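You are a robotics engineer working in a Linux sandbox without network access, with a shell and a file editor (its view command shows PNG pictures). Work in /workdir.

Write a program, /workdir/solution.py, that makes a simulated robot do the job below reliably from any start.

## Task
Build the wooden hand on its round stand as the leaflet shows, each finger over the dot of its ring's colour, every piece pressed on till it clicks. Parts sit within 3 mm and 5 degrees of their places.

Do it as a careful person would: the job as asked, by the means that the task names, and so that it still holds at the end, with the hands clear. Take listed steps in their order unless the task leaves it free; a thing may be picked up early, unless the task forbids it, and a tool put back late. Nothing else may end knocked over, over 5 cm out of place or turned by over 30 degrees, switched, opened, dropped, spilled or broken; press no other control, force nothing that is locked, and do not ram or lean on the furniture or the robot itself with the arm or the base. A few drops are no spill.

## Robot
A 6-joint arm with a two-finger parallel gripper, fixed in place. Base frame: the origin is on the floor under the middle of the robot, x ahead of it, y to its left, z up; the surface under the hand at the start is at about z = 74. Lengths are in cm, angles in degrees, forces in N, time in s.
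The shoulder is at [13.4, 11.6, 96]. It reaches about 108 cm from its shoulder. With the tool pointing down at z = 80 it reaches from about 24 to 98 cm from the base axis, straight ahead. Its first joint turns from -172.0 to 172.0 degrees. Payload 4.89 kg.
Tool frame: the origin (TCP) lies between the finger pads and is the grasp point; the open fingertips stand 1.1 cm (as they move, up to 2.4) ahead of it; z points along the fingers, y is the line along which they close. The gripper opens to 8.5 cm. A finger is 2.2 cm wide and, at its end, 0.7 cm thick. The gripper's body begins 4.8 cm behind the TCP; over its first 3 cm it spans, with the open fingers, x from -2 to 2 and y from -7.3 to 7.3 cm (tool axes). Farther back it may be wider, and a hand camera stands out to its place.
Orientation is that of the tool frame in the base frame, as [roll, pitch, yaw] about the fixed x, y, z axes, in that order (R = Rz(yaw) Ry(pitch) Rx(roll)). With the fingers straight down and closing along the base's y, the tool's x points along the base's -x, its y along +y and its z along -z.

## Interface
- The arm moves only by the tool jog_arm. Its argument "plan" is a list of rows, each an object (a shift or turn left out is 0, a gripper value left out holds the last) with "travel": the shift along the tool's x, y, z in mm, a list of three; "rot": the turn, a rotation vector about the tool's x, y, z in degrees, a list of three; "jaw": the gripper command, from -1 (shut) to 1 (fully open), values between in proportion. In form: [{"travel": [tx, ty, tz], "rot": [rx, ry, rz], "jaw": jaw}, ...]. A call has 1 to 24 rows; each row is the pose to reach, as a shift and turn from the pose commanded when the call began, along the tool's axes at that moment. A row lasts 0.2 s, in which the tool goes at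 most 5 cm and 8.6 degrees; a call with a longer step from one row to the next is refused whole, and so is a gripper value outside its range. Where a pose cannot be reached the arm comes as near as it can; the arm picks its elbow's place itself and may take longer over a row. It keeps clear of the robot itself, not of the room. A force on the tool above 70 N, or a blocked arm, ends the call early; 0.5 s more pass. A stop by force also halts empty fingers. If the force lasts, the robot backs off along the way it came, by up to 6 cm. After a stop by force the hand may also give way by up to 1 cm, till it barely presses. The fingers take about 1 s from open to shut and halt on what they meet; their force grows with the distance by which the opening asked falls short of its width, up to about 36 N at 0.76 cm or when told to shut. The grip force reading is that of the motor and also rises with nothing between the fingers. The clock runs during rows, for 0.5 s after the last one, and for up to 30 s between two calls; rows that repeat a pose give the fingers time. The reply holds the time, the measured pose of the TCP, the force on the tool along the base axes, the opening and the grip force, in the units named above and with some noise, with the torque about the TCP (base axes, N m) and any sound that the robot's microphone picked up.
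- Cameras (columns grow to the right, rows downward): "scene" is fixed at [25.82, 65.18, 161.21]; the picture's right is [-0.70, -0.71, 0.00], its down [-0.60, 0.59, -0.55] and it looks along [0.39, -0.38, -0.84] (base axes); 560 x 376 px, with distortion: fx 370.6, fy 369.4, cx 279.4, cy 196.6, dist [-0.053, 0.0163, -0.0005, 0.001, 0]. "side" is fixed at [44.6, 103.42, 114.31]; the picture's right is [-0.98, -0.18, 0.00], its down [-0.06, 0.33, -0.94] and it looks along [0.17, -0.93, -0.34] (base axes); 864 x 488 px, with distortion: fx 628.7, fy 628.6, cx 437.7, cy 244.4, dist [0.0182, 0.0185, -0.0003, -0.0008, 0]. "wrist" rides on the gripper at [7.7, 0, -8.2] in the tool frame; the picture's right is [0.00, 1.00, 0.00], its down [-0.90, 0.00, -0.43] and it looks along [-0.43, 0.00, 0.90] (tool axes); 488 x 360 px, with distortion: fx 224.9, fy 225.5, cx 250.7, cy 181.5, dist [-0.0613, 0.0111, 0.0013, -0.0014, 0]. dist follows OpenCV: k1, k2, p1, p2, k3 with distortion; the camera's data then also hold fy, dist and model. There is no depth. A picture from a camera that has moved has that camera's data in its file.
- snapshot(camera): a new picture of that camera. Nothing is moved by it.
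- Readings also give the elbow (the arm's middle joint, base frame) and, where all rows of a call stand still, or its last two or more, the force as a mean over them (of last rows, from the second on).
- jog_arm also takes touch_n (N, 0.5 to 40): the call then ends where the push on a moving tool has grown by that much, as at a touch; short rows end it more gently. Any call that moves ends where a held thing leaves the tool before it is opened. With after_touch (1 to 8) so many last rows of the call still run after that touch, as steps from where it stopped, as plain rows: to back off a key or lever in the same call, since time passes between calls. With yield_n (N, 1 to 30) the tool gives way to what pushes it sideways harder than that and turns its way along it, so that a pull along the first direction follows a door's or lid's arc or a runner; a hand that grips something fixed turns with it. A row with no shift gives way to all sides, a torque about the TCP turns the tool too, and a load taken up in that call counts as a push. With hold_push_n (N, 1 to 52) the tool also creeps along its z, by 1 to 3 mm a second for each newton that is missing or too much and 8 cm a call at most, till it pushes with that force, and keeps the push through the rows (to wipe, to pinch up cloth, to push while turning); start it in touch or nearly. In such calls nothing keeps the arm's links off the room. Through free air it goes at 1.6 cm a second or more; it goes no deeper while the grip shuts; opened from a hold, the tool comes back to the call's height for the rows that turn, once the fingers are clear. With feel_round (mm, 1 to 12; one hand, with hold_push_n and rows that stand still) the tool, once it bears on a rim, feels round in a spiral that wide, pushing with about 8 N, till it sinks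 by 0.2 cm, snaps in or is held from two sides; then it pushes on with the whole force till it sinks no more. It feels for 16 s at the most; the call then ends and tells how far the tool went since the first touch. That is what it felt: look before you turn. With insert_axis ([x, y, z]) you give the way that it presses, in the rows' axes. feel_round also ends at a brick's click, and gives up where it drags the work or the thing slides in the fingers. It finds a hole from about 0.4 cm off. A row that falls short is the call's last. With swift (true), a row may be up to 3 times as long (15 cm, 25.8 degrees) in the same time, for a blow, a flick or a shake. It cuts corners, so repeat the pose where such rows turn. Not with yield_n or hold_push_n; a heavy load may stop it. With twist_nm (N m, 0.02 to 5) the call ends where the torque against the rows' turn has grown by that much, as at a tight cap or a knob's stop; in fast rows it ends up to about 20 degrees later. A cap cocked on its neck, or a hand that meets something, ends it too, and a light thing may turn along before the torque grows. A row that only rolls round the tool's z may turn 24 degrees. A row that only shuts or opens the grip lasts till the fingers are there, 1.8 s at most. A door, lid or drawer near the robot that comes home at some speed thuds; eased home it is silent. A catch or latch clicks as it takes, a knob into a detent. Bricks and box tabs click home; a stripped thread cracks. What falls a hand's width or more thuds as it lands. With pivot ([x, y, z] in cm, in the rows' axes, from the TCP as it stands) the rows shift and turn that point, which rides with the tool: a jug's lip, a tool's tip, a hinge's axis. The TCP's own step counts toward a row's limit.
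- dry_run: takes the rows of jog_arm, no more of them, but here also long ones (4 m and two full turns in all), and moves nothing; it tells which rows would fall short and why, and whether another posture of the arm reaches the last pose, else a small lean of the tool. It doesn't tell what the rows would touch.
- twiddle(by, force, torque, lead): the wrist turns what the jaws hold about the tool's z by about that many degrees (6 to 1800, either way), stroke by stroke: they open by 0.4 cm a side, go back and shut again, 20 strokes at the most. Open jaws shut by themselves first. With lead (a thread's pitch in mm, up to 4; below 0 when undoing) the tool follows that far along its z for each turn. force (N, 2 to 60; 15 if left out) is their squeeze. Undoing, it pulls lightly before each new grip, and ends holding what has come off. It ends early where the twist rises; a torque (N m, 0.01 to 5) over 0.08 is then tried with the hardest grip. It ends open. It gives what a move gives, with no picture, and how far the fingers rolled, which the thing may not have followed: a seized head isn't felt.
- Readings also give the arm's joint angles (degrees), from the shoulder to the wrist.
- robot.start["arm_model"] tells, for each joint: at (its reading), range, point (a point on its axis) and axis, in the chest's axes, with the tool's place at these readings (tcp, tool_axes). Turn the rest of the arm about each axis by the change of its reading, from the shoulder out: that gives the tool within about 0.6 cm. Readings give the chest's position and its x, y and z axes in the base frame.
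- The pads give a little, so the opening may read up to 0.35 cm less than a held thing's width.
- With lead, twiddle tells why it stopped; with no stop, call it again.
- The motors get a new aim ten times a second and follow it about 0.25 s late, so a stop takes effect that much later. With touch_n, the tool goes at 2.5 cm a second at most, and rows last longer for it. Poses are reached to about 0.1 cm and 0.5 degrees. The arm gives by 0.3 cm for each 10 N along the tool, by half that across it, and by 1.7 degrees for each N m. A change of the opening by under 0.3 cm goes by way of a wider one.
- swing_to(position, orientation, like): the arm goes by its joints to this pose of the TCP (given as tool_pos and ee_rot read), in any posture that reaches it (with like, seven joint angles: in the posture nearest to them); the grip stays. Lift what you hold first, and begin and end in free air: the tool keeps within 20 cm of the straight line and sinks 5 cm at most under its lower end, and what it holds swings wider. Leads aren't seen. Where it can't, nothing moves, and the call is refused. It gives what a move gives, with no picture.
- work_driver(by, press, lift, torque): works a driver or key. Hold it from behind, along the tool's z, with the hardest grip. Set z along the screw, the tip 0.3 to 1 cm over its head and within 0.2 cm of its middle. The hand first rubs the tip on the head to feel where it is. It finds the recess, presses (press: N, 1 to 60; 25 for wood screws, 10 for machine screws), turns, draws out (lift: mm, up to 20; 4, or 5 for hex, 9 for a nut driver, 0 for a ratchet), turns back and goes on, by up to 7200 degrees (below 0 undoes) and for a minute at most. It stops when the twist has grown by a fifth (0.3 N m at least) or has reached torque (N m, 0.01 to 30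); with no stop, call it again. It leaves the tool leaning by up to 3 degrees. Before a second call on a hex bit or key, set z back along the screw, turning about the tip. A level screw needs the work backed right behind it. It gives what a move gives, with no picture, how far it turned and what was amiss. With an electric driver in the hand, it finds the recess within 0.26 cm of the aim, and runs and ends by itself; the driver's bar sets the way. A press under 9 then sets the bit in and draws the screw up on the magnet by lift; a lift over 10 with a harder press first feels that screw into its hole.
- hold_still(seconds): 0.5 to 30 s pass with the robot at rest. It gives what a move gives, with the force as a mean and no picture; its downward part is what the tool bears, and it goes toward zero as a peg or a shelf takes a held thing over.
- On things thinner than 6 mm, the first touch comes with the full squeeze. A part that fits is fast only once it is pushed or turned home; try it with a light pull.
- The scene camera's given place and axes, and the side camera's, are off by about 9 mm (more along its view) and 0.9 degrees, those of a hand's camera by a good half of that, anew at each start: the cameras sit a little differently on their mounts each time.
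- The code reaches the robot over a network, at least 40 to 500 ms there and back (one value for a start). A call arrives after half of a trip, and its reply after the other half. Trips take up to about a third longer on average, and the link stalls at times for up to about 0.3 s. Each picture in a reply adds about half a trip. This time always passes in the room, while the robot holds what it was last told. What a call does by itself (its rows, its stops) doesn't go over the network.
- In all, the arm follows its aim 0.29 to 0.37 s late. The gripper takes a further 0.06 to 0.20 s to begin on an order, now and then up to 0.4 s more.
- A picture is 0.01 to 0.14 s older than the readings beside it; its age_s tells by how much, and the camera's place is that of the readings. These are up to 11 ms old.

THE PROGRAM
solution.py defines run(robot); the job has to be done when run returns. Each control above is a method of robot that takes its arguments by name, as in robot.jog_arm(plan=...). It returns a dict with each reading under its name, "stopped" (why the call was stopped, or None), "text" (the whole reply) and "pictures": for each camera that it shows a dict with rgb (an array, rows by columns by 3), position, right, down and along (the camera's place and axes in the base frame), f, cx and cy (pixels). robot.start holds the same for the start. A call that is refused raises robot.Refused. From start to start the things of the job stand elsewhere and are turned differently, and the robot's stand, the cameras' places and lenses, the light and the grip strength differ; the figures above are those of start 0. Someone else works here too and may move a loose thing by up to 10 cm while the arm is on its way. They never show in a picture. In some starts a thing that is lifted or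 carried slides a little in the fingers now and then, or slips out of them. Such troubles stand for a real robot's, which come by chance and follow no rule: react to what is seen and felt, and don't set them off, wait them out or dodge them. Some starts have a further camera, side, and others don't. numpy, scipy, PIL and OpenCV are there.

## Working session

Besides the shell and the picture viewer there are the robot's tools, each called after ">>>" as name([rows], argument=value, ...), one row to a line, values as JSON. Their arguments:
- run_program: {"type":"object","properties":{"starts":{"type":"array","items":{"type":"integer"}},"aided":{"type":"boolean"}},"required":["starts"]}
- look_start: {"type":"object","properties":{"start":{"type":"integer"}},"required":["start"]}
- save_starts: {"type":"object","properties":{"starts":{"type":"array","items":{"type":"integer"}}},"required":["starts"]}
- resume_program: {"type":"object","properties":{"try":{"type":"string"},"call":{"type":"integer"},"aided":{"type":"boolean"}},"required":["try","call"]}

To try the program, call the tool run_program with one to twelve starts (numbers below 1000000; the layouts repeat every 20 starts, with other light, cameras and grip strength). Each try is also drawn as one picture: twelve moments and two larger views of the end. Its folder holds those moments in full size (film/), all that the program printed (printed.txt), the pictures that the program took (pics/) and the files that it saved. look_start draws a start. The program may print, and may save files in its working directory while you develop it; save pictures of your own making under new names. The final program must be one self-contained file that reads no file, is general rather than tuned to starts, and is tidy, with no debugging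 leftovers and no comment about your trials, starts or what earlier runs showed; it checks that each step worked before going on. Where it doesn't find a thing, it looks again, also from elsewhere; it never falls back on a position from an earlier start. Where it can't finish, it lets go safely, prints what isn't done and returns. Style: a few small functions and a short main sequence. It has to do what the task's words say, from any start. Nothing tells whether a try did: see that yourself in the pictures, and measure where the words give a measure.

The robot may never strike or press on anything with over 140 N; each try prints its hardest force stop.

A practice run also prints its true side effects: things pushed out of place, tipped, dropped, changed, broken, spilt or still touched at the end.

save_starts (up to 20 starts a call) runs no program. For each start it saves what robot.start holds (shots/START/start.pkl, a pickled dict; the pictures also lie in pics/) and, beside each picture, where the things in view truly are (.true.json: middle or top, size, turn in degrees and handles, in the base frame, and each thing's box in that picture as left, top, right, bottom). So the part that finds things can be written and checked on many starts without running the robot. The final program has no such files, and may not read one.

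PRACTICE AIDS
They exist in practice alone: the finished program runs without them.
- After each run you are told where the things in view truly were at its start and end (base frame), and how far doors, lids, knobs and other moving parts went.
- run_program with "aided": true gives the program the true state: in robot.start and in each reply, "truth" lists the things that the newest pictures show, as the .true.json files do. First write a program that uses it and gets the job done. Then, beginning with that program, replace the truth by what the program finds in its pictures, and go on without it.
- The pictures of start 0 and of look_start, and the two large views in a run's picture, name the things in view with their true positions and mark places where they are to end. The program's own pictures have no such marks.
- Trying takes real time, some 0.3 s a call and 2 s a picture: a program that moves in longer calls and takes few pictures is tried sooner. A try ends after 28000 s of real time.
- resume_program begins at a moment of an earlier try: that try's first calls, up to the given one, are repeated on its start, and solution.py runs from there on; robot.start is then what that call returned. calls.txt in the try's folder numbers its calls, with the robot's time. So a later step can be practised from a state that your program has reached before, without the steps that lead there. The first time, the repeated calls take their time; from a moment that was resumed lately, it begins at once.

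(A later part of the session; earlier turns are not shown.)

>>> run_program(starts=[226,277,102,204,262,229], aided=true)

```text
start 226: the program ran to its end; ended at 778 s after 337 calls; force stops 0; side effects: none; picture: runs/026_start226/film.png
truly, at the start (base frame, cm): wooden wrist middle [47.5, 33.1, 76.9], turned -159.0 degrees; wooden palm middle [80.1, 32.1, 78.9], turned -38.0 degrees; black-ringed finger middle [61.5, 46.5, 78.5], turned -90.0 degrees; green-ringed finger middle [61.5, 17.5, 78.2], turned -90.0 degrees; red-ringed finger middle [68.0, 10.5, 78.1], turned -90.0 degrees; blue-ringed finger middle [42.8, 45.5, 76.6], turned 102.0 degrees; wooden thumb middle [61.6, 42.6, 77.4], turned -145.0 degrees; round hand stand middle [65.0, 31.5, 76.3], turned -90.0 degrees
truly, at the end (base frame, cm): wooden wrist middle [65.0, 31.5, 79.6], turned 161.0 degrees; wooden palm middle [65.0, 32.7, 85.4], turned -90.0 degrees; black-ringed finger middle [65.0, 32.5, 92.3], turned 103.0 degrees; green-ringed finger middle [65.0, 30.6, 92.0], turned 165.0 degrees; red-ringed finger middle [65.0, 34.4, 91.8], turned 165.0 degrees; blue-ringed finger middle [65.0, 28.7, 91.2], turned 148.0 degrees; wooden thumb middle [65.0, 37.1, 86.4], turned -90.0 degrees; round hand stand middle [65.0, 31.5, 76.3], turned -90.0 degrees; wooden hand drawing board middle [70.0, 31.5, 74.9], turned -90.0 degrees
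built 7 cpu 91

start 277: the program ran to its end; ended at 1478 s after 554 calls; force stops 0; side effects: none; picture: runs/026_start277/film.png
truly, at the start (base frame, cm): wooden wrist middle [67.1, 52.1, 77.7], turned -132.0 degrees; wooden palm middle [39.4, 26.9, 78.1], turned -79.0 degrees; black-ringed finger middle [51.5, 51.5, 78.5], turned -90.0 degrees; green-ringed finger middle [51.5, 22.5, 78.2], turned -90.0 degrees; red-ringed finger middle [58.0, 15.5, 78.1], turned -90.0 degrees; blue-ringed finger middle [45.8, 52.6, 77.4], turned -50.0 degrees; wooden thumb middle [59.7, 47.0, 77.4], turned 41.0 degrees; round hand stand middle [55.0, 36.5, 76.3], turned -90.0 degrees; wooden hand drawing board middle [60.0, 36.5, 74.9], turned -90.0 degrees
truly, at the end (base frame, cm): wooden wrist middle [55.0, 36.5, 79.6], turned -167.0 degrees; wooden palm middle [55.0, 37.7, 85.4], turned -90.0 degrees; black-ringed finger middle [55.0, 37.5, 92.3], turned 126.0 degrees; green-ringed finger middle [55.0, 35.6, 92.0], turned -123.0 degrees; red-ringed finger middle [55.0, 39.4, 91.8], turned 164.0 degrees; blue-ringed finger middle [55.0, 33.7, 91.2], turned 167.0 degrees; wooden thumb middle [55.0, 42.1, 86.4], turned -90.0 degrees; round hand stand middle [55.0, 36.5, 76.3], turned -90.0 degrees; wooden hand drawing board middle [60.0, 36.5, 74.9], turned -90.0 degrees
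green-ringed finger: the move stopped early: stopped in row 6: the held thing left the tool; the commanded pose is now the measured one
green-ringed finger: the fingers shut to 0.0 cm on it
thumb: the move stopped early: stopped in row 15: the held thing left the tool; the commanded pose is now the measured one
thumb: the fingers shut to 0.0 cm on it
thumb: the move stopped early: stopped in row 13: the held thing left the tool; the commanded pose is now the measured one
built 7 cpu 349

start 102: the program ran to its end; ended at 1267 s after 358 calls; force stops 0; side effects: none; picture: runs/026_start102/film.png
truly, at the start (base frame, cm): wooden wrist middle [79.4, 35.6, 77.7], turned -73.0 degrees; wooden palm middle [51.0, 25.5, 78.1], turned 68.0 degrees; black-ringed finger middle [61.5, 51.5, 78.5], turned -90.0 degrees; green-ringed finger middle [61.5, 22.5, 78.2], turned -90.0 degrees; red-ringed finger middle [68.0, 15.5, 78.1], turned -90.0 degrees; blue-ringed finger middle [70.7, 47.8, 77.4], turned -126.0 degrees; wooden thumb middle [73.6, 35.0, 77.4], turned 176.0 degrees; round hand stand middle [65.0, 36.5, 76.3], turned -90.0 degrees; wooden hand drawing board middle [70.0, 36.5, 74.9], turned -90.0 degrees
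truly, at the end (base frame, cm): wooden wrist middle [65.0, 36.5, 79.6], turned -102.0 degrees; wooden palm middle [65.0, 37.7, 85.4], turned -89.0 degrees; black-ringed finger middle [65.0, 37.5, 92.3], turned 117.0 degrees; green-ringed finger middle [65.0, 35.6, 92.0], turned 163.0 degrees; red-ringed finger middle [86.1, 47.2, 74.8], turned 50.0 degrees; blue-ringed finger middle [64.1, 66.0, 75.6], turned -33.0 degrees; wooden thumb middle [73.6, 35.0, 77.4], turned 176.0 degrees; round hand stand middle [65.0, 36.5, 76.3], turned -90.0 degrees; wooden hand drawing board middle [70.0, 36.5, 74.9], turned -90.0 degrees
red-ringed finger: the move stopped early: stopped in row 15: the held thing left the tool; the commanded pose is now the measured one
red-ringed finger: the gripper does not fit round it
red-ringed finger: the gripper does not fit round it
red-ringed finger: the gripper does not fit round it
red-ringed finger: the gripper does not fit round it
red-ringed finger: the gripper does not fit round it
red-ringed finger: the gripper does not fit round it
red-ringed finger: the gripper does not fit round it
red-ringed finger: the gripper does not fit round it
red-ringed finger: the gripper does not fit round it
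red-ringed finger: the gripper does not fit round it
red-ringed finger: the gripper does not fit round it
red-ringed finger: the gripper does not fit round it
red-ringed finger: the gripper does not fit round it
red-ringed finger: the gripper does not fit round it
red-ringed finger: the gripper does not fit round it
red-ringed finger: the gripper does not fit round it
red-ringed finger: the gripper does not fit round it
red-ringed finger: the gripper does not fit round it
red-ringed finger: the gripper does not fit round it
red-ringed finger: the gripper does not fit round it
red-ringed finger: the gripper does not fit round it
red-ringed finger: the gripper does not fit round it
red-ringed finger: the gripper does not fit round it
Stopped, as the red-ringed finger could not be put on true. Not put on: red-ringed finger, blue-ringed finger, thumb.
built 4 cpu 634

start 204: the program ran to its end; ended at 2166 s after 729 calls; force stops 0; side effects: none; picture: runs/026_start204/film.png
truly, at the start (base frame, cm): wooden wrist middle [60.4, 62.1, 77.7], turned 121.0 degrees; wooden palm middle [44.9, 24.0, 78.1], turned 107.0 degrees; black-ringed finger middle [56.5, 46.5, 78.5], turned -90.0 degrees; green-ringed finger middle [56.5, 17.5, 78.2], turned -90.0 degrees; red-ringed finger middle [63.0, 10.5, 78.1], turned -90.0 degrees; blue-ringed finger middle [73.0, 51.7, 77.4], turned 146.0 degrees; wooden thumb middle [47.0, 56.2, 74.8], turned -71.0 degrees; round hand stand middle [60.0, 31.5, 76.3], turned -90.0 degrees; wooden hand drawing board middle [65.0, 31.5, 74.9], turned -90.0 degrees
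truly, at the end (base frame, cm): wooden wrist middle [60.0, 31.5, 79.6], turned -127.0 degrees; wooden palm middle [60.0, 32.6, 85.4], turned -90.0 degrees; black-ringed finger middle [60.0, 32.4, 92.3], turned 75.0 degrees; green-ringed finger middle [60.0, 30.5, 92.0], turned 174.0 degrees; red-ringed finger middle [60.0, 34.3, 91.8], turned 170.0 degrees; blue-ringed finger middle [60.0, 28.6, 91.2], turned 97.0 degrees; wooden thumb middle [60.0, 37.1, 86.4], turned -90.0 degrees; round hand stand middle [60.0, 31.5, 76.3], turned -90.0 degrees; wooden hand drawing board middle [65.0, 31.5, 74.9], turned -90.0 degrees
palm: the move stopped early: stopped in row 14: the held thing left the tool; the commanded pose is now the measured one
palm: the move stopped early: stopped in row 6: the held thing left the tool; the commanded pose is now the measured one
blue-ringed finger: the move stopped early: stopped in row 1: the held thing left the tool; the commanded pose is now the measured one
built 7 cpu 313

start 262: the program ran to its end; ended at 1233 s after 477 calls; force stops 0; side effects: none; picture: runs/026_start262/film.png
truly, at the start (base frame, cm): wooden wrist middle [79.4, 35.6, 77.7], turned -73.0 degrees; wooden palm middle [51.0, 25.5, 78.1], turned 68.0 degrees; black-ringed finger middle [61.5, 51.5, 78.5], turned -90.0 degrees; green-ringed finger middle [61.5, 22.5, 78.2], turned -90.0 degrees; red-ringed finger middle [68.0, 15.5, 78.1], turned -90.0 degrees; blue-ringed finger middle [70.7, 47.8, 77.4], turned -126.0 degrees; wooden thumb middle [73.6, 35.0, 77.4], turned 176.0 degrees; round hand stand middle [65.0, 36.5, 76.3], turned -90.0 degrees; wooden hand drawing board middle [70.0, 36.5, 74.9], turned -90.0 degrees
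truly, at the end (base frame, cm): wooden wrist middle [65.0, 36.5, 79.6], turned -99.0 degrees; wooden palm middle [65.0, 37.7, 85.4], turned -91.0 degrees; black-ringed finger middle [65.0, 37.5, 92.3], turned 136.0 degrees; green-ringed finger middle [65.0, 35.6, 92.0], turned 169.0 degrees; red-ringed finger middle [65.0, 39.4, 91.8], turned -32.0 degrees; blue-ringed finger middle [64.9, 33.7, 91.2], turned -8.0 degrees; wooden thumb middle [65.1, 42.1, 86.4], turned -92.0 degrees; round hand stand middle [65.0, 36.5, 76.3], turned -90.0 degrees; wooden hand drawing board middle [70.0, 36.5, 74.9], turned -90.0 degrees
blue-ringed finger: the gripper touched something 0.3 cm short of it
blue-ringed finger: the move stopped early: stopped in row 4: the held thing left the tool; the commanded pose is now the measured one
built 7 cpu 152

start 229: the program ran to its end; ended at 2816 s after 948 calls; force stops 0; side effects: none; picture: runs/026_start229/film.png
truly, at the start (base frame, cm): wooden wrist middle [64.0, 66.2, 77.7], turned -85.0 degrees; wooden palm middle [49.4, 12.7, 78.9], turned -82.0 degrees; black-ringed finger middle [51.5, 51.5, 78.5], turned -90.0 degrees; green-ringed finger middle [51.5, 22.5, 78.2], turned -90.0 degrees; red-ringed finger middle [58.0, 15.5, 78.1], turned -90.0 degrees; blue-ringed finger middle [69.7, 51.3, 77.4], turned 68.0 degrees; wooden thumb middle [66.1, 38.9, 77.4], turned -83.0 degrees; round hand stand middle [55.0, 36.5, 76.3], turned -90.0 degrees
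truly, at the end (base frame, cm): wooden wrist middle [55.0, 36.5, 79.6], turned -177.0 degrees; wooden palm middle [55.0, 37.7, 85.4], turned -90.0 degrees; black-ringed finger middle [55.0, 37.5, 92.3], turned 14.0 degrees; green-ringed finger middle [55.0, 35.6, 92.0], turned 106.0 degrees; red-ringed finger middle [55.0, 39.4, 91.8], turned 7.0 degrees; blue-ringed finger middle [55.0, 33.7, 91.2], turned -63.0 degrees; wooden thumb middle [55.0, 42.1, 86.4], turned -91.0 degrees; round hand stand middle [55.0, 36.5, 76.3], turned -90.0 degrees; wooden hand drawing board middle [60.0, 36.5, 74.9], turned -90.0 degrees
green-ringed finger: the move stopped early: stopped in row 3: the held thing left the tool; the commanded pose is now the measured one
green-ringed finger: the fingers shut to 0.0 cm on it
green-ringed finger: the fingers shut to 0.0 cm on it
green-ringed finger: the fingers shut to 0.0 cm on it
green-ringed finger: the fingers shut to 0.0 cm on it
green-ringed finger: the fingers shut to 0.0 cm on it
green-ringed finger: the fingers shut to 0.0 cm on it
green-ringed finger: the fingers shut to 0.0 cm on it
green-ringed finger: the fingers shut to 0.0 cm on it
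green-ringed finger: the fingers shut to 0.0 cm on it
built 7 cpu 874
```

```bash
cd /workdir && for s in 229 277; do grep -B3 'shut to' runs/026_start$s/notes.txt | grep -vE '^--|PRINT' | sed 's/-ringed finger//' | cut -c1-120; done; grep -B3 'gripper touched' runs/026_start262/notes.txt | cut -c1-120;  grep -m2 -B2 'does not fit' runs/026_start102/notes.txt | cut -c1-120; grep -h board runs/026*/notes.txt
```

```text
[497 p160 t1493] seen green 0.67 [43.19,7.28,74.74,-177.0,90.0,12.4]
[497 p160 t1493] chose green upright 2 80 1.00 [37.06,6.45,76.95,-174.8,9.7,-168.0]
[506 p161 t1533] gripped 0.00 [0.4,-0.4,-0.2] [-0.36,0.11,1.7,-0.0,0.2,-0.2]
[516 p164 t1555] seen green 0.68 [43.18,7.26,74.77,-141.3,90.0,48.4]
[516 p164 t1555] chose green upright 2 80 1.00 [37.12,6.03,76.98,174.8,9.7,-172.9]
[525 p165 t1603] gripped 0.00 [0.2,0.3,-0.4] [-0.07,-0.05,0.78,0.2,0.1,0.0]
[535 p168 t1625] seen green 0.69 [43.18,7.27,74.76,-171.6,90.0,18.1]
[535 p168 t1625] chose green upright 2 80 1.00 [37.12,6.04,76.97,174.8,9.7,-172.9]
[544 p169 t1672] gripped 0.02 [-0.1,-0.3,0.6] [-0.2,-0.23,1.34,-0.0,0.1,-0.2]
[554 p172 t1694] seen green 0.69 [43.18,7.25,74.77,-137.9,90.0,51.7]
[554 p172 t1694] chose green upright 2 80 1.00 [37.11,6.03,76.98,174.8,9.7,-173.0]
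[559 p173 t1732] gripped 0.00 [-0.3,-0.1,-0.1] [-0.04,-0.04,0.84,0.1,-0.0,0.0]
[569 p176 t1755] seen green 0.68 [43.14,7.24,74.83,-161.0,90.0,28.7]
[569 p176 t1755] chose green upright 2 80 1.00 [37.11,6.04,76.84,174.8,9.7,-173.0]
[578 p177 t1802] gripped 0.00 [-0.6,0.5,-0.1] [-0.22,-0.09,1.28,-0.1,0.0,-0.3]
[588 p180 t1824] seen green 0.68 [43.17,7.25,74.79,-176.3,90.0,13.5]
[588 p180 t1824] chose green upright 2 80 1.00 [37.11,6.01,77.0,174.8,9.7,-172.8]
[597 p181 t1871] gripped 0.00 [0.3,-0.6,0.3] [-0.11,-0.07,0.83,0.1,0.1,-0.3]
[607 p184 t1893] seen blue 0.57 [69.72,51.31,74.81,0.0,0.0,-0.9]
[607 p184 t1893] chose green upright 2 80 1.00 [37.12,6.05,76.99,174.8,9.7,-173.0]
[616 p185 t1934] gripped 0.00 [0.5,0.3,-1.0] [-0.14,-0.07,0.81,-0.0,0.1,-0.1]
[626 p188 t1956] seen blue 0.51 [69.72,51.35,74.8,0.0,0.0,-0.4]
[626 p188 t1956] chose green upright 2 80 1.00 [37.1,6.03,76.99,174.8,9.7,-172.8]
[635 p189 t2004] gripped 0.01 [-0.1,0.3,-0.8] [-0.38,-0.15,1.56,-0.1,-0.1,0.1]
[645 p192 t2026] seen blue 0.56 [69.75,51.36,74.8,-0.0,-0.0,0.2]
[645 p192 t2026] chose green upright 2 80 1.00 [37.1,6.05,77.0,174.8,9.7,-173.0]
[652 p193 t2072] gripped 0.01 [-1.8,-1.0,13.1] [0.07,-0.06,0.61,0.2,0.4,-0.0]
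[214 p71 t548] seen green 0.77 [54.01,20.0,75.61,-174.5,90.0,-62.1]
[214 p71 t548] chose green upright 2 80 0.50 [51.48,25.65,77.82,174.8,9.7,109.8]
[221 p72 t574] gripped 0.00 [-1.5,0.3,12.8] [0.03,0.09,0.57,-0.1,-0.4,-0.3]
[399 p123 t1002] seen thumb 0.82 [53.36,48.31,75.78,-90.0,-0.0,160.9]
[399 p123 t1002] chose thumb lying 3 120 1.00 [53.3,48.15,77.73,180.0,-30.0,-109.1]
[406 p124 t1049] gripped 0.00 [0.3,0.0,0.0] [-0.01,-0.01,0.03,0.3,0.2,0.0]
[313 p98 t807] seen blue-ringed finger 0.77 [70.06,45.51,75.56,-175.7,90.0,-80.0]
[313 p98 t807] chose blue-ringed finger upright 0 70 1.00 [69.68,49.33,77.86,-180.0,20.0,95.7]
[318 p99 t822]    > jog_arm [] stopped in row 4: the force on the tool changed by as much as was asked; the commanded po
[319 p99 t824] PRINT blue-ringed finger: the gripper touched something 0.3 cm short of it
[246 p82 t564] seen blue-ringed finger 0.82 [61.68,66.94,75.76,-18.4,90.0,-37.4]
[246 p82 t564] seen red-ringed finger 0.80 [86.2,43.84,74.71,-179.9,90.0,-88.8]
[246 p82 t564] PRINT red-ringed finger: the gripper does not fit round it
--
[251 p85 t590] seen red-ringed finger 0.81 [86.19,43.84,74.7,-177.9,90.0,-87.0]
[251 p85 t590] seen blue-ringed finger 0.80 [61.64,67.02,75.74,-21.3,90.0,-39.8]
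[251 p85 t590] PRINT red-ringed finger: the gripper does not fit round it
[3 p1 t6] board [70.25,36.45,74.0,0.0,0.0,0.4] [1.07 1.   0.89]
[3 p1 t6] board [65.12,32.38,74.0,0.0,0.0,0.0] [1.06 1.   0.91]
[3 p1 t6] board [69.62,30.88,74.0,0.0,0.0,0.0] [0.83 1.   1.07]
[3 p1 t6] board [60.5,36.25,74.0,0.0,0.0,0.0] [0.99 1.   1.02]
[3 p1 t6] board [68.91,37.03,74.0,0.0,0.0,-0.7] [0.95 1.   1.04]
[3 p1 t6] board [60.47,35.28,74.0,0.0,0.0,-0.2] [1.15 1.   0.94]
```

```bash
cd /workdir; ls; ls runs | tail -5; wc -l src/*.py; cat dev/build.sh; cat dev/x_drop.py
```

```text
__pycache__
dev
pics
runs
shots
solution.py
src
start0
v
026_start204
026_start226
026_start229
026_start262
026_start277
   96 src/a_geo.py
   80 src/b_parts.py
  134 src/c_arm.py
  181 src/d_vision.py
  170 src/e_site.py
  184 src/f_rig.py
  117 src/g_plan.py
  226 src/h_act.py
 1188 total
#!/bin/bash
cd /workdir
if [ "$1" = clean ]; then cat src/[a-y]_*.py | grep -v '#DEV' > solution.py; else cat src/[a-y]_*.py dev/tail_dev.py > solution.py; fi
python3 -m py_compile solution.py && wc -l solution.py

_jog=Arm.jog; _rng=np.random.default_rng(); _drops={}
def _jog2(self, rows, **options):
    rig=_ST['rig']
    if rig.part and self.gap>SHUT and 'travel' in rows[0] and 'hold_push_n' not in options and len(rows)>6 and _drops.get(rig.part,0)<1 and _rng.random()<0.35 and self.clicks<1+9*(rig.part not in rig.site.loose):
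        k=int(_rng.integers(1,len(rows)-3))
        if (self.pose@frame(np.array(rows[k]['travel'])/10))[2,3]>84:
            _drops[rig.part]=1; rows=[dict(r) for r in rows[:k+3]]; rows[k]['jaw']=min(1,2*(self.gap+1.2)/OPEN-1)
            _jog(self,rows); note('TESTDROP',rig.part.name,self.pose); _jog(self,[{'jaw':-1}]); self.aim=self.pose
            return 'test drop'
    return _jog(self,rows,**options)
Arm.jog=_jog2
_pr=print
def print(*a):
    note('PRINT',*a) if 'test drop' in str(a[0]) or 'slipped' in str(a[0]) else _pr(*a)
```

```bash
cd /workdir; cat src/a_geo.py src/b_parts.py src/c_arm.py
```

```text
"""Build the wooden hand on its round stand.

Lengths are in cm and angles in degrees. A pose is a 4x4 matrix in the base frame.
A part's own frame sits at the mouth of its hole, z up, with the thumb's side at -x.
"""
from copy import copy
from dataclasses import dataclass
from functools import lru_cache
from itertools import permutations, product

import cv2
import numpy as np
from numpy.linalg import inv, norm
from scipy import ndimage
from scipy.spatial import ConvexHull, cKDTree
from scipy.spatial.transform import Rotation


class Trouble(Exception):
    """A step did not work; the message says what was seen or felt."""


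# ---------------------------------------------------------------- geometry

UP = np.array([0, 0, 1])


def frame(at=(0, 0, 0), roll=0, pitch=0, yaw=0):
    pose = np.eye(4)
    pose[:3, :3] = Rotation.from_euler("xyz", [roll, pitch, yaw], degrees=True).as_matrix()
    pose[:3, 3] = at
    return pose


def apply(pose, points):
    return np.asarray(points) @ pose[:3, :3].T + pose[:3, 3]


def placed(pose, pieces):
    return [apply(pose, piece) for piece in pieces]


def nudged(pose, step):
    """The pose shifted by step[:3] and turned about its origin by step[3:] (radians)."""
    out = pose.copy()
    out[:3, :3] = cv2.Rodrigues(np.array(step[3:], float))[0] @ pose[:3, :3]
    out[:3, 3] += step[:3]
    return out


def turned(pose, turn, about):
    """The pose turned by a rotation vector about one of its own points."""
    out = nudged(pose, [0, 0, 0, *turn])
    return nudged(out, [*(apply(pose, about) - apply(out, about)), 0, 0, 0])


def step_between(a, b):
    return np.r_[b[:3, 3] - a[:3, 3], Rotation.from_matrix(b[:3, :3] @ a[:3, :3].T).as_rotvec()]


def raised(pose, height):
    return nudged(pose, [0, 0, height, 0, 0, 0])


def heading(vector):
    return np.degrees(np.arctan2(vector[1], vector[0]))


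def angle(a, b):
    return np.degrees(np.arctan2(norm(np.cross(a, b)), np.dot(a, b)))


def lathe(*profile, x=0.0, sides=24):
    turn = np.arange(sides) * 2 * np.pi / sides
    return np.vstack([np.c_[x + r * np.cos(turn), r * np.sin(turn), np.full(sides, z)] for r, z in profile])


def box(xs, ys, zs):
    return np.array(list(product(xs, ys, zs)), float)


def slab(half, *outline):
    return np.array([(x, y, z) for x, z in outline for y in (-half, half)], float)


def skin(pieces, spacing):
    """Points all over the surface of some convex pieces."""
    points = list(pieces)
    for piece in pieces:
        ticks = [np.linspace(a, b, int((b - a) / spacing) + 2) for a, b in zip(piece.min(0), piece.max(0))]
        grid, faces = box(*ticks), ConvexHull(piece).equations
        depth = (grid @ faces[:, :3].T + faces[:, 3]).max(1)
        points.append(grid[(depth < 1e-6) & (depth > -0.8 * spacing)])
    return np.vstack(points)


# ---------------------------------------------------------------- the kit

TABLE_HEIGHT, BOARD_SIZE, BOARD_THICK = 74, np.array([30, 80]), 0.8
STAND_RADIUS, STAND_HEIGHT, WRIST_TOP, RING_TOP = 5.5, 1.8, 4.7, 1.08
PALM_TOP, FINGER_PINS, THUMB_PIN, DOT_HEIGHT = 7.2, (-2.85, -0.95, 0.95, 2.85), (-5.1, 2.3), 6.25
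TINTS = {"red": (0.75, -0.12), "green": (-0.42, -0.42), "blue": (-0.12, 0.35), "black": (0.1, -0.06),
         "wood": (0.25, -0.3)}  # log(red / green), log(blue / green)
GROUND_TINTS = {"board": (-0.05, 0.07), "table": (0.06, -0.085)}
UPRIGHT, ON_SIDE, ON_FACE = [frame()], [frame(pitch=90)], [frame(roll=90), frame(roll=-90)]
ARCHED = [frame(roll=67, pitch=-60), frame(roll=-67, pitch=-60)]
LEANS = (0, 15, -15, 30, -30, -45, -60, -70, -80, -90, -105, -120, -135, 90, 75, 105, 60, 120, 45, 135)
DEPTHS = (1.3, 1.8, 2.05, 2.25, 2.45)


@dataclass(eq=False)
class Hold:
    """A way to hold a part. The pads meet it at the origin of `grip` and close along its y."""
    grip: np.ndarray
    width: float
    depths: tuple  # how far ahead of the TCP the pads may meet it
    leans: tuple = LEANS  # of the tool about the closing line, from straight down the grip's z
    seating_leans: tuple = ()  # those with which the part may be pressed on


@dataclass(eq=False)
class Part:
    """Convex pieces of wood and of trim (rings, pins), the ways it can rest and the ways to hold it."""
    name: str
    wood: list
    trim: list
    rests: list = ()
    holds: list = ()
    round: bool = False
    colour: str = "wood"

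    def __post_init__(self):
        self.points = skin(self.wood + self.trim, 0.25)
        self.middle = skin(self.wood, 0.25).mean(0)


def pin(x, z, length=1.0):
    return lathe((0.25, z), (0.25, z + length), x=x, sides=8)


def finger(colour, length):
    low, high, top = 0.39 * length, 0.68 * length, length + 0.15
    wood = [lathe((0.77, RING_TOP), (0.77, low - 0.05)), lathe((0.7, low + 0.35), (0.7, high - 0.05)),
            lathe((0.63, high + 0.35), (0.63, top - 0.75), (0.5, top - 0.3), (0.28, top - 0.08), (0.05, top))]
    holds = [Hold(frame((0, 0, 3)), 1.5, DEPTHS, seating_leans=(0,)),
             Hold(frame((0, 0, 1.2)), 1.55, DEPTHS[1:]), Hold(frame((0, 0, length - 1.1)), 1.3, DEPTHS[1:]),
             Hold(frame((0, 0, top / 2), roll=90), top, (0.8, 1.1), (0,))]
    return Part(f"{colour}-ringed finger", wood, [lathe((0.8, 0), (0.8, RING_TOP))],
                UPRIGHT + ON_SIDE, holds, True, colour)


STAND = Part("stand", [lathe((5.5, -0.4), (5.45, -0.3), sides=64)], [lathe((5.5, -1.8), (5.5, 0)), pin(0, 0, 1.2)])
WRIST = Part("wrist", [lathe((2.29, 0.1), (2.14, 2.05), (1.89, 3.45), sides=32), lathe((1.68, 3.6), (1.35, 4.7))],
             [pin(0, WRIST_TOP, 1.2)], UPRIGHT + [frame(pitch=97)],
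             [Hold(frame((0, 0, 1.8)), 4.4, (1.0, 1.7), seating_leans=(0, 15, -15)),
              Hold(frame((0, 0, 4.1)), 2.95, (2.0,), (0,), (0,)),
              Hold(frame((0, 0, 2.95), roll=90), 5.9, (0.9,), (0,))], True)
PALM = Part("palm", [slab(1.17, (-1.83, 0.14), (1.83, 0.14), (3.69, 3.07), (3.69, 7.2), (-3.69, 7.2), (-3.69, 2.3)),
                     slab(1.17, (-1.83, 0.14), (1.83, 0.14), (-3.69, 2.34), (-5.94, 2.34), (-5.94, 1.7))],
            [pin(x, PALM_TOP) for x in FINGER_PINS] + [pin(*THUMB_PIN)], UPRIGHT + ON_FACE + ON_SIDE,
            [Hold(frame((x, 0, 4.6), yaw=yaw), 2.4, (0.8, 1.9), seating_leans=() if x else (0, 15, -15))
             for x in (0, -2, 2) for yaw in (0, 180)]
            + [Hold(frame((0, 0, 5.2), yaw=yaw), 7.4, (0.7, 1.0, 1.3)) for yaw in (90, -90)])
THUMB_TIP = lathe((0.82, 0.3), (0.81, 1.89), (0.72, 2.49), (0.46, 2.93), (0.05, 3.09))
THUMB = Part("thumb", [lathe((0.86, 0.08), (0.9, 2.12)), apply(frame((0, 0, 2.5), pitch=-27.5), THUMB_TIP)],
             [], UPRIGHT + ON_FACE + ARCHED,
             [Hold(frame((-0.5, 0, 2.3)), 1.75, (1.3,), (20, 10, 30, 0, -15, -30, -60), (20, 10, 30)),
              Hold(frame((-0.5, 0, 2.3), yaw=180), 1.75, (1.3,), (-35, -15, 0, 15, 30, -60), (-35,))]
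             + [Hold(frame((0, 0, 1.3), yaw=yaw), 1.75, DEPTHS[1:], (-55, -62, *LEANS[7:]))
                for yaw in (90, -90, 27, -27)]
             + [Hold(frame((-0.7, 0, 3.85), pitch=-27.5) @ frame(yaw=yaw), 1.65, DEPTHS[1:])
                for yaw in (90, -90, 27, -27)])
FINGERS = [finger("black", 7.5), finger("green", 6.9), finger("red", 6.6), finger("blue", 5.3)]
LEAFLET_ORDER = [WRIST, PALM, *FINGERS, THUMB]


# ---------------------------------------------------------------- the arm

OPEN, SHUT = 8.5, 0.8  # under SHUT there is nothing between the fingers


def pad_tip(gap):
    """How far the fingertips stand ahead of the TCP at this opening."""
    return np.sqrt(5.7 ** 2 - (gap / 2 - 0.62) ** 2) - 3.3


def gripper_fingers(gap):
    tip, y = pad_tip(gap), gap / 2
    pad = np.vstack([box((-1.1, 1.1), (y, y + 0.75), (tip, tip - 3.8)), box((-0.8, 0.8), [y + 1.5], [tip - 3.8])])
    link = np.vstack([box((-1.95, 1.95), (y + 0.2, y + 3), [tip - 3.8]), box((-1.95, 1.95), (y / 2, y + 3), [-5])])
    return [pad, pad * [1, -1, 1], link, link * [1, -1, 1]]


GRIPPER_BODY = [box((-2.4, 2.4), (-7.6, 7.6), (-10, -4.7)), box((-5.8, 7), (-4.2, 4.2), (-13.5, -7.4)),
                box((5.8, 11), (-2.3, 2.3), (-12.5, -7.1)), lathe((4.4, -20), (4.4, -10))]


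@lru_cache
def body_points():
    return skin(GRIPPER_BODY, 1.0)


@lru_cache
def gripper_points(gap):
    return np.vstack([skin(gripper_fingers(gap), 0.4), body_points()])


class Arm:
    """Kinematics, moves and the readings that come back from them."""

    def __init__(self, robot):
        self.robot, model = robot, robot.start["arm_model"]
        chest = frame(robot.start["chest position"])
        chest[:3, :3] = np.transpose(robot.start["chest axes"])
        self.joints = [k for k, (low, high) in enumerate(model["range"]) if high > low]
        self.limits = np.array(model["range"])[self.joints]
        self.points = apply(chest, model["point"])[self.joints]
        self.axes = np.array(model["axis"])[self.joints] @ chest[:3, :3].T
        self.clicks = 0  # catches heard to take, less those heard to let go
        self.read(robot.start)
        self.home, self.home_pose, self.aim = self.angles, self.pose, self.pose

    def read(self, reply):
        self.pose = frame(reply["tool_pos"], *reply["ee_rot"])
        self.angles = np.array(reply["joint angles"])[self.joints]
        self.gap, self.force = reply["finger_gap"], np.array(reply["wrist_force"])
        heard = " ".join(line for line in reply["text"].splitlines() if "heard" in line)
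        self.clicks += heard.count("snap") - heard.count("pop")

    def forward(self, angles):
        """The tool's pose, and a point and the axis of each joint."""
        moved, points, axes = np.eye(4), [], []
        for point, axis, turn in zip(self.points, self.axes, np.radians(angles - self.home)):
            points.append(apply(moved, point))
            axes.append(moved[:3, :3] @ axis)
            joint = nudged(np.eye(4), np.r_[0, 0, 0, axis * turn])
            joint[:3, 3] = point - joint[:3, :3] @ point
            moved = moved @ joint
        return moved @ self.home_pose, np.array(points), np.array(axes)

    def solve(self, pose):
        """Joint angles for a pose in the arm's usual posture, or None if it is out of reach."""
        angles, weight = self.home.copy(), np.array([1, 1, 1, 25, 25, 25])
        swing = heading(pose[:3, 3] - self.points[0]) - heading(self.home_pose[:3, 3] - self.points[0])
        angles[0] += swing
        angles[5] += swing - heading(pose[:3, 1]) + heading(self.home_pose[:3, 1])
        for _ in range(20):
            now, points, axes = self.forward(angles)
            error = step_between(now, pose) * weight
            if norm(error) < 0.02:
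                angles[5] = (angles[5] + 180) % 360 - 180
                within = (angles > self.limits[:, 0] + 4).all() and (angles < self.limits[:, 1] - 4).all()
                return angles if within and angles[2] > 18 and 20 < abs(angles[4]) < 160 else None
            jacobian = np.c_[np.cross(axes, now[:3, 3] - points), axes] * weight
            turn = np.degrees(np.linalg.solve(jacobian @ jacobian.T + np.eye(6), jacobian @ error))
            angles += turn / max(1, abs(turn).max() / 25)
        return None

    def underside(self, angles):
        """Points under the forearm and the wrist's housings."""
        tool, points, _ = self.forward(angles)
        knots = [*points[2:5], apply(tool, [0, 0, -24])]
        spine = np.vstack([np.linspace(a, b, int(norm(b - a) / 2) + 2) for a, b in zip(knots, knots[1:])])
        ball = lathe((2, -6.3), (4.2, -5), (6.3, -2), sides=10)
        return (spine[:, None] + ball).reshape(-1, 3)

    def jog(self, rows, **options):
        try:
            reply = self.robot.jog_arm(plan=rows, **options)
        except self.robot.Refused as refusal:
            raise Trouble(f"a move was refused: {refusal}") from refusal
        self.read(reply)
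        if reply["stopped"] or "hold_push_n" in options:
            self.aim = self.pose
        return reply["stopped"]

    def follow(self, poses, stride=4.0, **options):
        """Go through the poses in straight lines; returns why the arm stopped early, or None."""
        path = [self.aim]
        for pose in poses:
            start, step = path[-1], step_between(path[-1], pose)
            count = int(max(norm(step[:3]) / stride, np.degrees(norm(step[3:])) / 8)) + 1
            path += [nudged(start, step * k / count) for k in range(1, count + 1)]
        for first in range(1, len(path), 21):
            steps = [step_between(np.eye(4), inv(path[first - 1]) @ pose) for pose in path[first:first + 21]]
            rows = [{"travel": (s[:3] * 10).tolist(), "rot": np.degrees(s[3:]).tolist()} for s in steps]
            stopped = self.jog(rows + rows[-1:] * 3, **options)
            if stopped:
                return stopped
        miss = step_between(path[-1], self.pose)
        self.aim = nudged(path[-1], miss * 0.25) if norm(miss[:3]) < 0.5 else self.pose
        return None

    def move(self, poses, **options):
        stopped = self.follow(poses, **options)
        if stopped:
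            raise Trouble(f"the move stopped early: {stopped}")

    def settle(self, pose, within):
        """Creep to a pose by the readings."""
        for _ in range(4):
            miss = step_between(self.pose, pose)
            if norm(miss[:2]) < within:
                break
            self.move([nudged(self.aim, 0.7 * miss)])

    def grip(self, gap):
        self.jog([{"jaw": float(np.clip(2 * gap / OPEN - 1, -1, 1))}])
```

```bash
cd /workdir; cat src/f_rig.py src/g_plan.py
```

```text
# ---------------------------------------------------------------- getting about and looking

CEILING = 9.5  # no loose part stands higher than this over the table
CLOSE = [(18, 38), (21, 38), (25, 33), (22, 18), (28, 15), (34, 10)]  # camera distance, angle from the vertical
BESIDE = [(18, 30), (21, 30), (25, 25), (28, 15)]
FAR = [(34, 33), (38, 30), (42, 20)]
OVERHEAD = [(52, 10), (48, 18), (44, 28), (44, 38)]


class Rig:
    """The arm with its camera, at work on a site. `part` is what it holds, `held` that part's pose in the tool."""

    def __init__(self, robot):
        self.robot, self.arm, self.fix, self.balance = robot, Arm(robot), np.eye(4), (1, 1, 1)
        self.mount = inv(self.arm.pose) @ camera_pose(robot.start["pictures"]["wrist"])
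        self.site = Site(frame((65, 0, TABLE_HEIGHT)))
        self.part = self.held = self.taken_from = None

    def check_grip(self):
        if self.arm.gap < SHUT:
            raise Trouble("it slipped out of the fingers")

    def load(self):
        """The held part's points in the tool frame."""
        return apply(self.held, self.part.points[::5]) if self.part else NOTHING

    def room(self, headroom, pose, points):
        """The headroom of points on the tool and of the forearm; below zero if the pose is out of reach."""
        room = headroom(apply(pose, points))
        angles = self.arm.solve(pose) if room > 0 else None
        return -1 if angles is None else min(room, headroom(self.arm.underside(angles)))

    def lifts(self, poses, postures):
        """How far the tool has to rise from each pose to be over everything on the table."""
        headroom, gripper = self.site.terrain(2, clutter=False, ceiling=CEILING), gripper_points(round(self.arm.gap, 1))
        return [max(0, 1 - headroom(np.vstack([apply(pose, gripper), apply(raised(pose, -1.2), self.load()),
                                               self.arm.underside(angles)]))) for pose, angles in zip(poses, postures)]

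    def rise(self):
        """Go straight up till clear of everything; slowly at first with a part, which may sit on a pin."""
        start, lift = self.arm.aim, self.lifts([self.arm.aim], [self.arm.angles])[0]
        if lift > 1.5 and self.part:
            self.arm.move([raised(start, 1.5)], stride=0.3)
        if lift > 0.3:
            self.arm.move([raised(start, lift)])

    def travel(self, goal):
        """Rise, then go over everything on the table to the goal, or to the lowest safe place above it."""
        arm, end = self.arm, self.arm.solve(goal)
        if end is None:
            raise Trouble("a pose is out of reach")
        route = np.linspace(arm.angles, end, int(max(abs(end - arm.angles) / [2.2, 2.2, 3, 6, 6, 7])) + 2)
        poses = [arm.aim] + [arm.forward(angles)[0] for angles in route[1:-1]] + [goal]
        lifts = self.lifts(poses, route)
        path = list(map(raised, poses, ndimage.maximum_filter1d(lifts, 3)))
        for leg in (path[:1], path[1:], [raised(goal, lifts[-1])]):
            if norm(step_between(arm.aim, leg[-1]) * [1, 1, 1, 20, 20, 20]) > 0.3 or len(leg) > 1:
                arm.move(leg)

    def snap(self):
        picture = self.robot.snapshot(camera="wrist")["pictures"]["wrist"]
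        note('snap', picture, self.arm.pose, self.arm.gap, self.fix) #DEV
        gripper = gripper_fingers(self.arm.gap) + [box((-2.2, 2.2), (-7.3, 7.3), (-6, -4.8))]
        return View(picture, self.fix, placed(self.arm.pose, gripper), self.balance)

    def viewpoint(self, target, azimuth, distance, slant):
        """The tool pose that shows the target a little above the picture's middle, clear of the fingers."""
        camera = frame(target, pitch=180 - slant, yaw=azimuth) @ frame((0, 0, -distance))
        lean = slant + distance / 5 - angle(self.mount[:3, 2], (0, 0, 1))
        return frame(camera[:3, 3], pitch=180 - lean, yaw=azimuth) @ frame(-self.mount[:3, 3])

    def look(self, target, ranges, count=3, spread=75, azimuth=None):
        """Pictures of a point from several sides, each from the first of the ranges that is free and in reach."""
        headroom, hand = self.site.terrain(2, clutter=False, ceiling=CEILING), self.site.terrain(0.5, clutter=False)
        points, poses = np.vstack([gripper_points(round(self.arm.gap, 1)), self.load()]), []
        for turn in range(-spread, spread + 1, 15):
            for distance, slant in ranges:
                pose = self.viewpoint(target, (heading(target) if azimuth is None else azimuth) + turn, distance, slant)
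                sight = np.linspace(target, apply(pose, self.mount[:3, 3]), 40)
                if hand(sight[norm(sight - target, axis=1) > 7]) > 0 and self.room(headroom, pose, points) > 1:
                    poses.append(pose)
                    break
        if not poses:
            raise Trouble(f"there is no place to look at {np.round(target)} from")
        chosen = np.linspace(0, len(poses) - 1, count) if count > 1 else [len(poses) // 2]
        poses = [poses[round(k)] for k in chosen]
        if angle(poses[-1][:3, 1], self.arm.pose[:3, 1]) < angle(poses[0][:3, 1], self.arm.pose[:3, 1]):
            poses.reverse()
        views = []
        for pose in poses:
            self.travel(pose)
            views.append(self.snap())
        return views


def find_site(rig):
    """Find the board, first by the fixed camera and then from above."""
    fixed = View(rig.robot.snapshot(camera="scene")["pictures"]["scene"], np.eye(4))
    guesses = [find_board([fixed], TABLE_HEIGHT)[0]] + [frame((65, y, TABLE_HEIGHT)) for y in (0, 40, -40)]
    for guess in guesses:
        for _ in range(2):
            if guess is None or not 45 < norm(guess[:2, 3]) < 100:
                break
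            rig.site = Site(frame(guess[:3, 3]))
            views = rig.look(guess[:3, 3] - [6, 0, 0], OVERHEAD, 1, 15)
            guess, whole = find_board(views, TABLE_HEIGHT)
            if whole:
                rig.site, rig.balance = Site(guess), white_balance(views[0], guess)
                note('board', guess, str(np.round(rig.balance, 2))) #DEV
                return
    raise Trouble("the board is nowhere to be seen")


def calibrate(rig):
    """Fit the stand's place and the hand camera's mounting error together, from pictures all round the stand."""
    site = rig.site
    for _ in range(3):
        views = rig.look(site.hand[:3, 3], OVERHEAD, 1, 15)
        site.hand = find_stand(site, views)
        middle = site.hand[:3, 3]
        views += rig.look(middle, [(19, 30), (22, 30), (26, 20)], 3, 120)
        views += rig.look(middle, [(22, 5), (26, 10)], 2, 45) + rig.look(middle, [(22, 48), (26, 45), (30, 35)], 1)
        rig.fix[:] = np.eye(4)
        hand, _ = fit(STAND.wood, site.hand, views, [2, 2, 1, 0.01, 0.01, 0.01] + [0.7] * 6, (16, 12, 8, 6, 4, 3, 2, 2, 2))
        worst = min(fit(STAND.wood, hand, [view], [0.01], (2,))[1] for view in views)
        note('calibrated', worst, hand, rig.fix) #DEV
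        if worst > 0.45:
            site.hand, site.board[2, 3] = hand, hand[2, 3] - STAND_HEIGHT - BOARD_THICK
            return
    raise Trouble("the stand is not clearly seen")


def fit_hand(site, hand, views, give, reaches=(6, 4, 3, 2, 2, 2)):
    """The hand's pose near a guess: by the stand's rim until the palm is on, then by the palm and the fingers."""
    if PALM not in site.built:
        views = [view.apart_from(None, placed(hand, site.hand_pieces(site.built))) for view in views]
        return fit(STAND.wood, hand, views, [give, give, 0.02, 0.01, 0.01, 0.01], reaches)
    pieces = site.hand_pieces(part for part in site.built if part is not THUMB)
    views = [view.apart_from(hand) for view in views]
    return fit(pieces, hand, views, [give, give, 0.02, 0.01, 0.01, 10 * give], reaches)


def survey(rig, wide=False):
    """Look the table over and bring the site up to date."""
    site = rig.site
    views = rig.look(apply(site.board, [-6, 0, 0]), OVERHEAD, 1, 15)
    for spot in [(-20, -36), (-5, -32), (-25, 0), (-5, 32), (-20, 36)] if wide else [(-7, -16), (-7, 16)]:
        views += rig.look(apply(site.board, [*spot, 1.5]), FAR, 3, 90)
    board, whole = find_board(views, site.board[2, 3])
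    site.board = board if whole else site.board
    moved = find_stand(site, views)
    tries = [site.hand] + [moved @ frame(yaw=yaw) for yaw in (range(0, 360, 20) if PALM in site.built else [0])]
    site.hand, match = max((fit_hand(site, hand, views, 1) for hand in tries), key=lambda found: found[1])
    note('surveyed hand', match, site.hand) #DEV
    site.loose, site.clutter = recognise(site, views, apply(site.board, [-12, 0, 0]), (32, 56 if wide else 48), 0.35)


def close_views(rig, part, pose):
    """Pictures of a part from close by; a thumb on the hand shows its turn best from its own side."""
    middle, site = apply(pose, part.middle), rig.site
    if part is THUMB and site.is_at_seat(part, pose):
        return rig.look(middle, BESIDE, 3, 45, heading(site.hand[:3, 0]))
    return rig.look(middle, CLOSE)


def locate(rig, part):
    """The part's exact pose from close by; the table is searched again whenever it is not where it was."""
    site, surveys = rig.site, 0
    for _ in range(6):
        if part not in site.loose:
            if surveys == 2:
                break
            survey(rig, wide=surveys > 0)
            surveys += 1
            continue
        middle = apply(site.loose[part], part.middle)
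        found, _ = recognise(site, close_views(rig, part, site.loose[part]), middle, (14, 14), 0.5)
        del site.loose[part]
        site.loose.update(found)
        if part in found and norm(apply(found[part], part.middle) - middle) < 3:
            return found[part]
    raise Trouble("it is nowhere to be seen")


# ---------------------------------------------------------------- choosing a grasp

@dataclass
class Grasp:
    """A way to take a part: its pose (a round part's is turned to suit), the tool's, and the pose in the tool."""
    hold: Hold
    can_seat: bool
    pose: np.ndarray
    tool: np.ndarray
    held: np.ndarray
    opening: float = OPEN


def backed_off(tool):
    return tool @ frame((0, 0, -3))


def gripped(held, hold):
    """A part's pose in the tool once the pads have centred it and laid it flat between them."""
    grip = held @ hold.grip
    return nudged(turned(held, np.cross(grip[:3, 1], (0, 1, 0)), hold.grip[:3, 3]), [0, -grip[1, 3], 0, 0, 0, 0])


def grasps(part, pose):
    """Every grasp that comes from above with the pads about level; the deepest and straightest come first."""
    level = heading(pose[2, :2])
    poses = [pose @ frame(yaw=level + spin) for spin in range(0, 360, 15)] if part.round else [pose]
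    ranked = []
    for (k, hold), roll in product(enumerate(part.holds), (0, 10, -10)):
        for (i, lean), (j, depth) in product(enumerate(hold.leans), enumerate(hold.depths)):
            slant = np.radians(lean)
            if (pad_tip(hold.width) - depth) * abs(np.sin(slant)) + 1.1 * abs(np.cos(slant)) < 0.3:
                continue  # the pads would not reach past the part's middle
            offset = hold.grip @ frame(roll=roll, pitch=180 - lean) @ frame((0, 0, -depth))
            held = gripped(inv(offset), hold)
            can_seat = lean in hold.seating_leans and not (roll and part is THUMB)  # slanting pads twist the thumb
            for spun in poses:
                tool = spun @ offset
                if tool[2, 2] < -0.4 and abs(tool[2, 1]) < 0.35:
                    twist = abs((heading(tool[:3, 1]) - heading(tool[:3, 3]) + 90) % 360 - 180)
                    cost = i + j + k * (3 if part.round else 1) + abs(roll) + 10 * abs(tool[2, 1]) + twist / 100
                    ranked.append((cost, Grasp(hold, can_seat, spun, tool, held)))
    return [grasp for _, grasp in sorted(ranked, key=lambda entry: entry[0])]


def can_work_at(rig, headroom, tool, gaps):
    """Whether the gripper fits at a pose and on its way there, and the arm can lift from it."""
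    gripper = np.vstack([gripper_points(round(gap, 1)) for gap in gaps])
    return (all(rig.room(headroom, pose, gripper) > 0.12 for pose in (tool, backed_off(tool)))
            and rig.arm.solve(raised(tool, 12)) is not None)


def seat_for(rig, part, held, gaps):
    """The part's seat, turned if the part is round, such that the gripper can bring it there."""
    site = rig.site
    loose, hand = site.terrain(0.5, part, hand=False, clutter=False), site.terrain(0, part, clutter=False)
    for spin in (90, 45, 135, 0, 180, -45, -135) if part is WRIST else (0, 180) if part.round else (0,):
        seat = site.seat(part) @ frame(yaw=spin)
        tool = site.hand @ seat @ inv(held)
        if can_work_at(rig, loose, tool, gaps) and rig.room(hand, tool, body_points()) > 0:
            return seat
    return None


def spot_for(rig, part, held, gaps, rests):
    """A free place on the table before the board where the part can be put down in one of these attitudes."""
    site = rig.site
    headroom, crowd = site.terrain(1.5, part), site.terrain(6, part)
    near = site.loose.get(part, rig.arm.pose)[:3, 3]
    spots = apply(site.board, box((-21, -26), range(-30, 31, 6), [0]))
    for spot in sorted(spots, key=lambda point: norm(point - near)):
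        for rest in rests if crowd(spot[None]) > -1.5 else ():
            pose = frame(spot, yaw=heading(spot)) @ rest
            pose = nudged(pose, [*(spot - apply(pose, part.middle))[:2], spot[2] - apply(pose, part.points)[:, 2].min(), 0, 0, 0])
            if can_work_at(rig, headroom, pose @ inv(held), gaps):
                return pose
    return None


def standing_attitudes(held):
    """Upright, turned so that the tool points away from the robot, or as nearly so as may be."""
    facing = heading(inv(held)[:3, 1]) - 90
    return [frame(yaw=turn - facing) for turn in (0, 40, -40, 80, -80, 120, -120)]


def lying_attitudes(pose):
    """Lying as now, but with the top end towards the robot."""
    level = pose.copy()
    level[:3, 3] = 0
    return [frame(yaw=180 + turn - heading(pose[:3, 2])) @ level for turn in (0, 30, -30, 60, -60)]


def choose(rig, part, pose):
    """A grasp and where it takes the part: to its seat if one can, else upright to a free spot, else lying."""
    site, on_seat = rig.site, rig.site.is_at_seat(part, pose)
    options = [grasp for grasp in grasps(part, pose)
               if all(norm(step_between(grasp.tool, tool) * [1, 1, 1, 1.5, 1.5, 1.5]) > 0.6 for tool in site.blocked)]
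    for aim, (play, margin) in product(("seat", "upright", "lying"), ((2.0, 1.0), (1.4, 0.5), (0.9, 0.25))):
        headroom, hopeless = site.terrain(margin, part, hand=not on_seat, clutter=margin > 0.3), set()
        for grasp in options:
            grasp.opening = min(OPEN, grasp.hold.width + play)
            gaps, key = (grasp.opening, grasp.hold.width), id(grasp.held)
            if key in hopeless or aim == "seat" and not grasp.can_seat:
                continue
            if can_work_at(rig, headroom, grasp.tool, gaps):
                if aim == "seat":
                    target = seat_for(rig, part, grasp.held, gaps)
                else:
                    attitudes = standing_attitudes(grasp.held) if aim == "upright" else lying_attitudes(grasp.pose)
                    target = spot_for(rig, part, grasp.held, gaps, attitudes)
                if target is not None:
                    note('chose', part.name, aim, part.holds.index(grasp.hold), round(angle(grasp.held[:3,2],-UP)), margin, grasp.tool) #DEV
                    return grasp, target, aim == "seat"
                hopeless.add(key)
    raise Trouble("the gripper does not fit round it")
```

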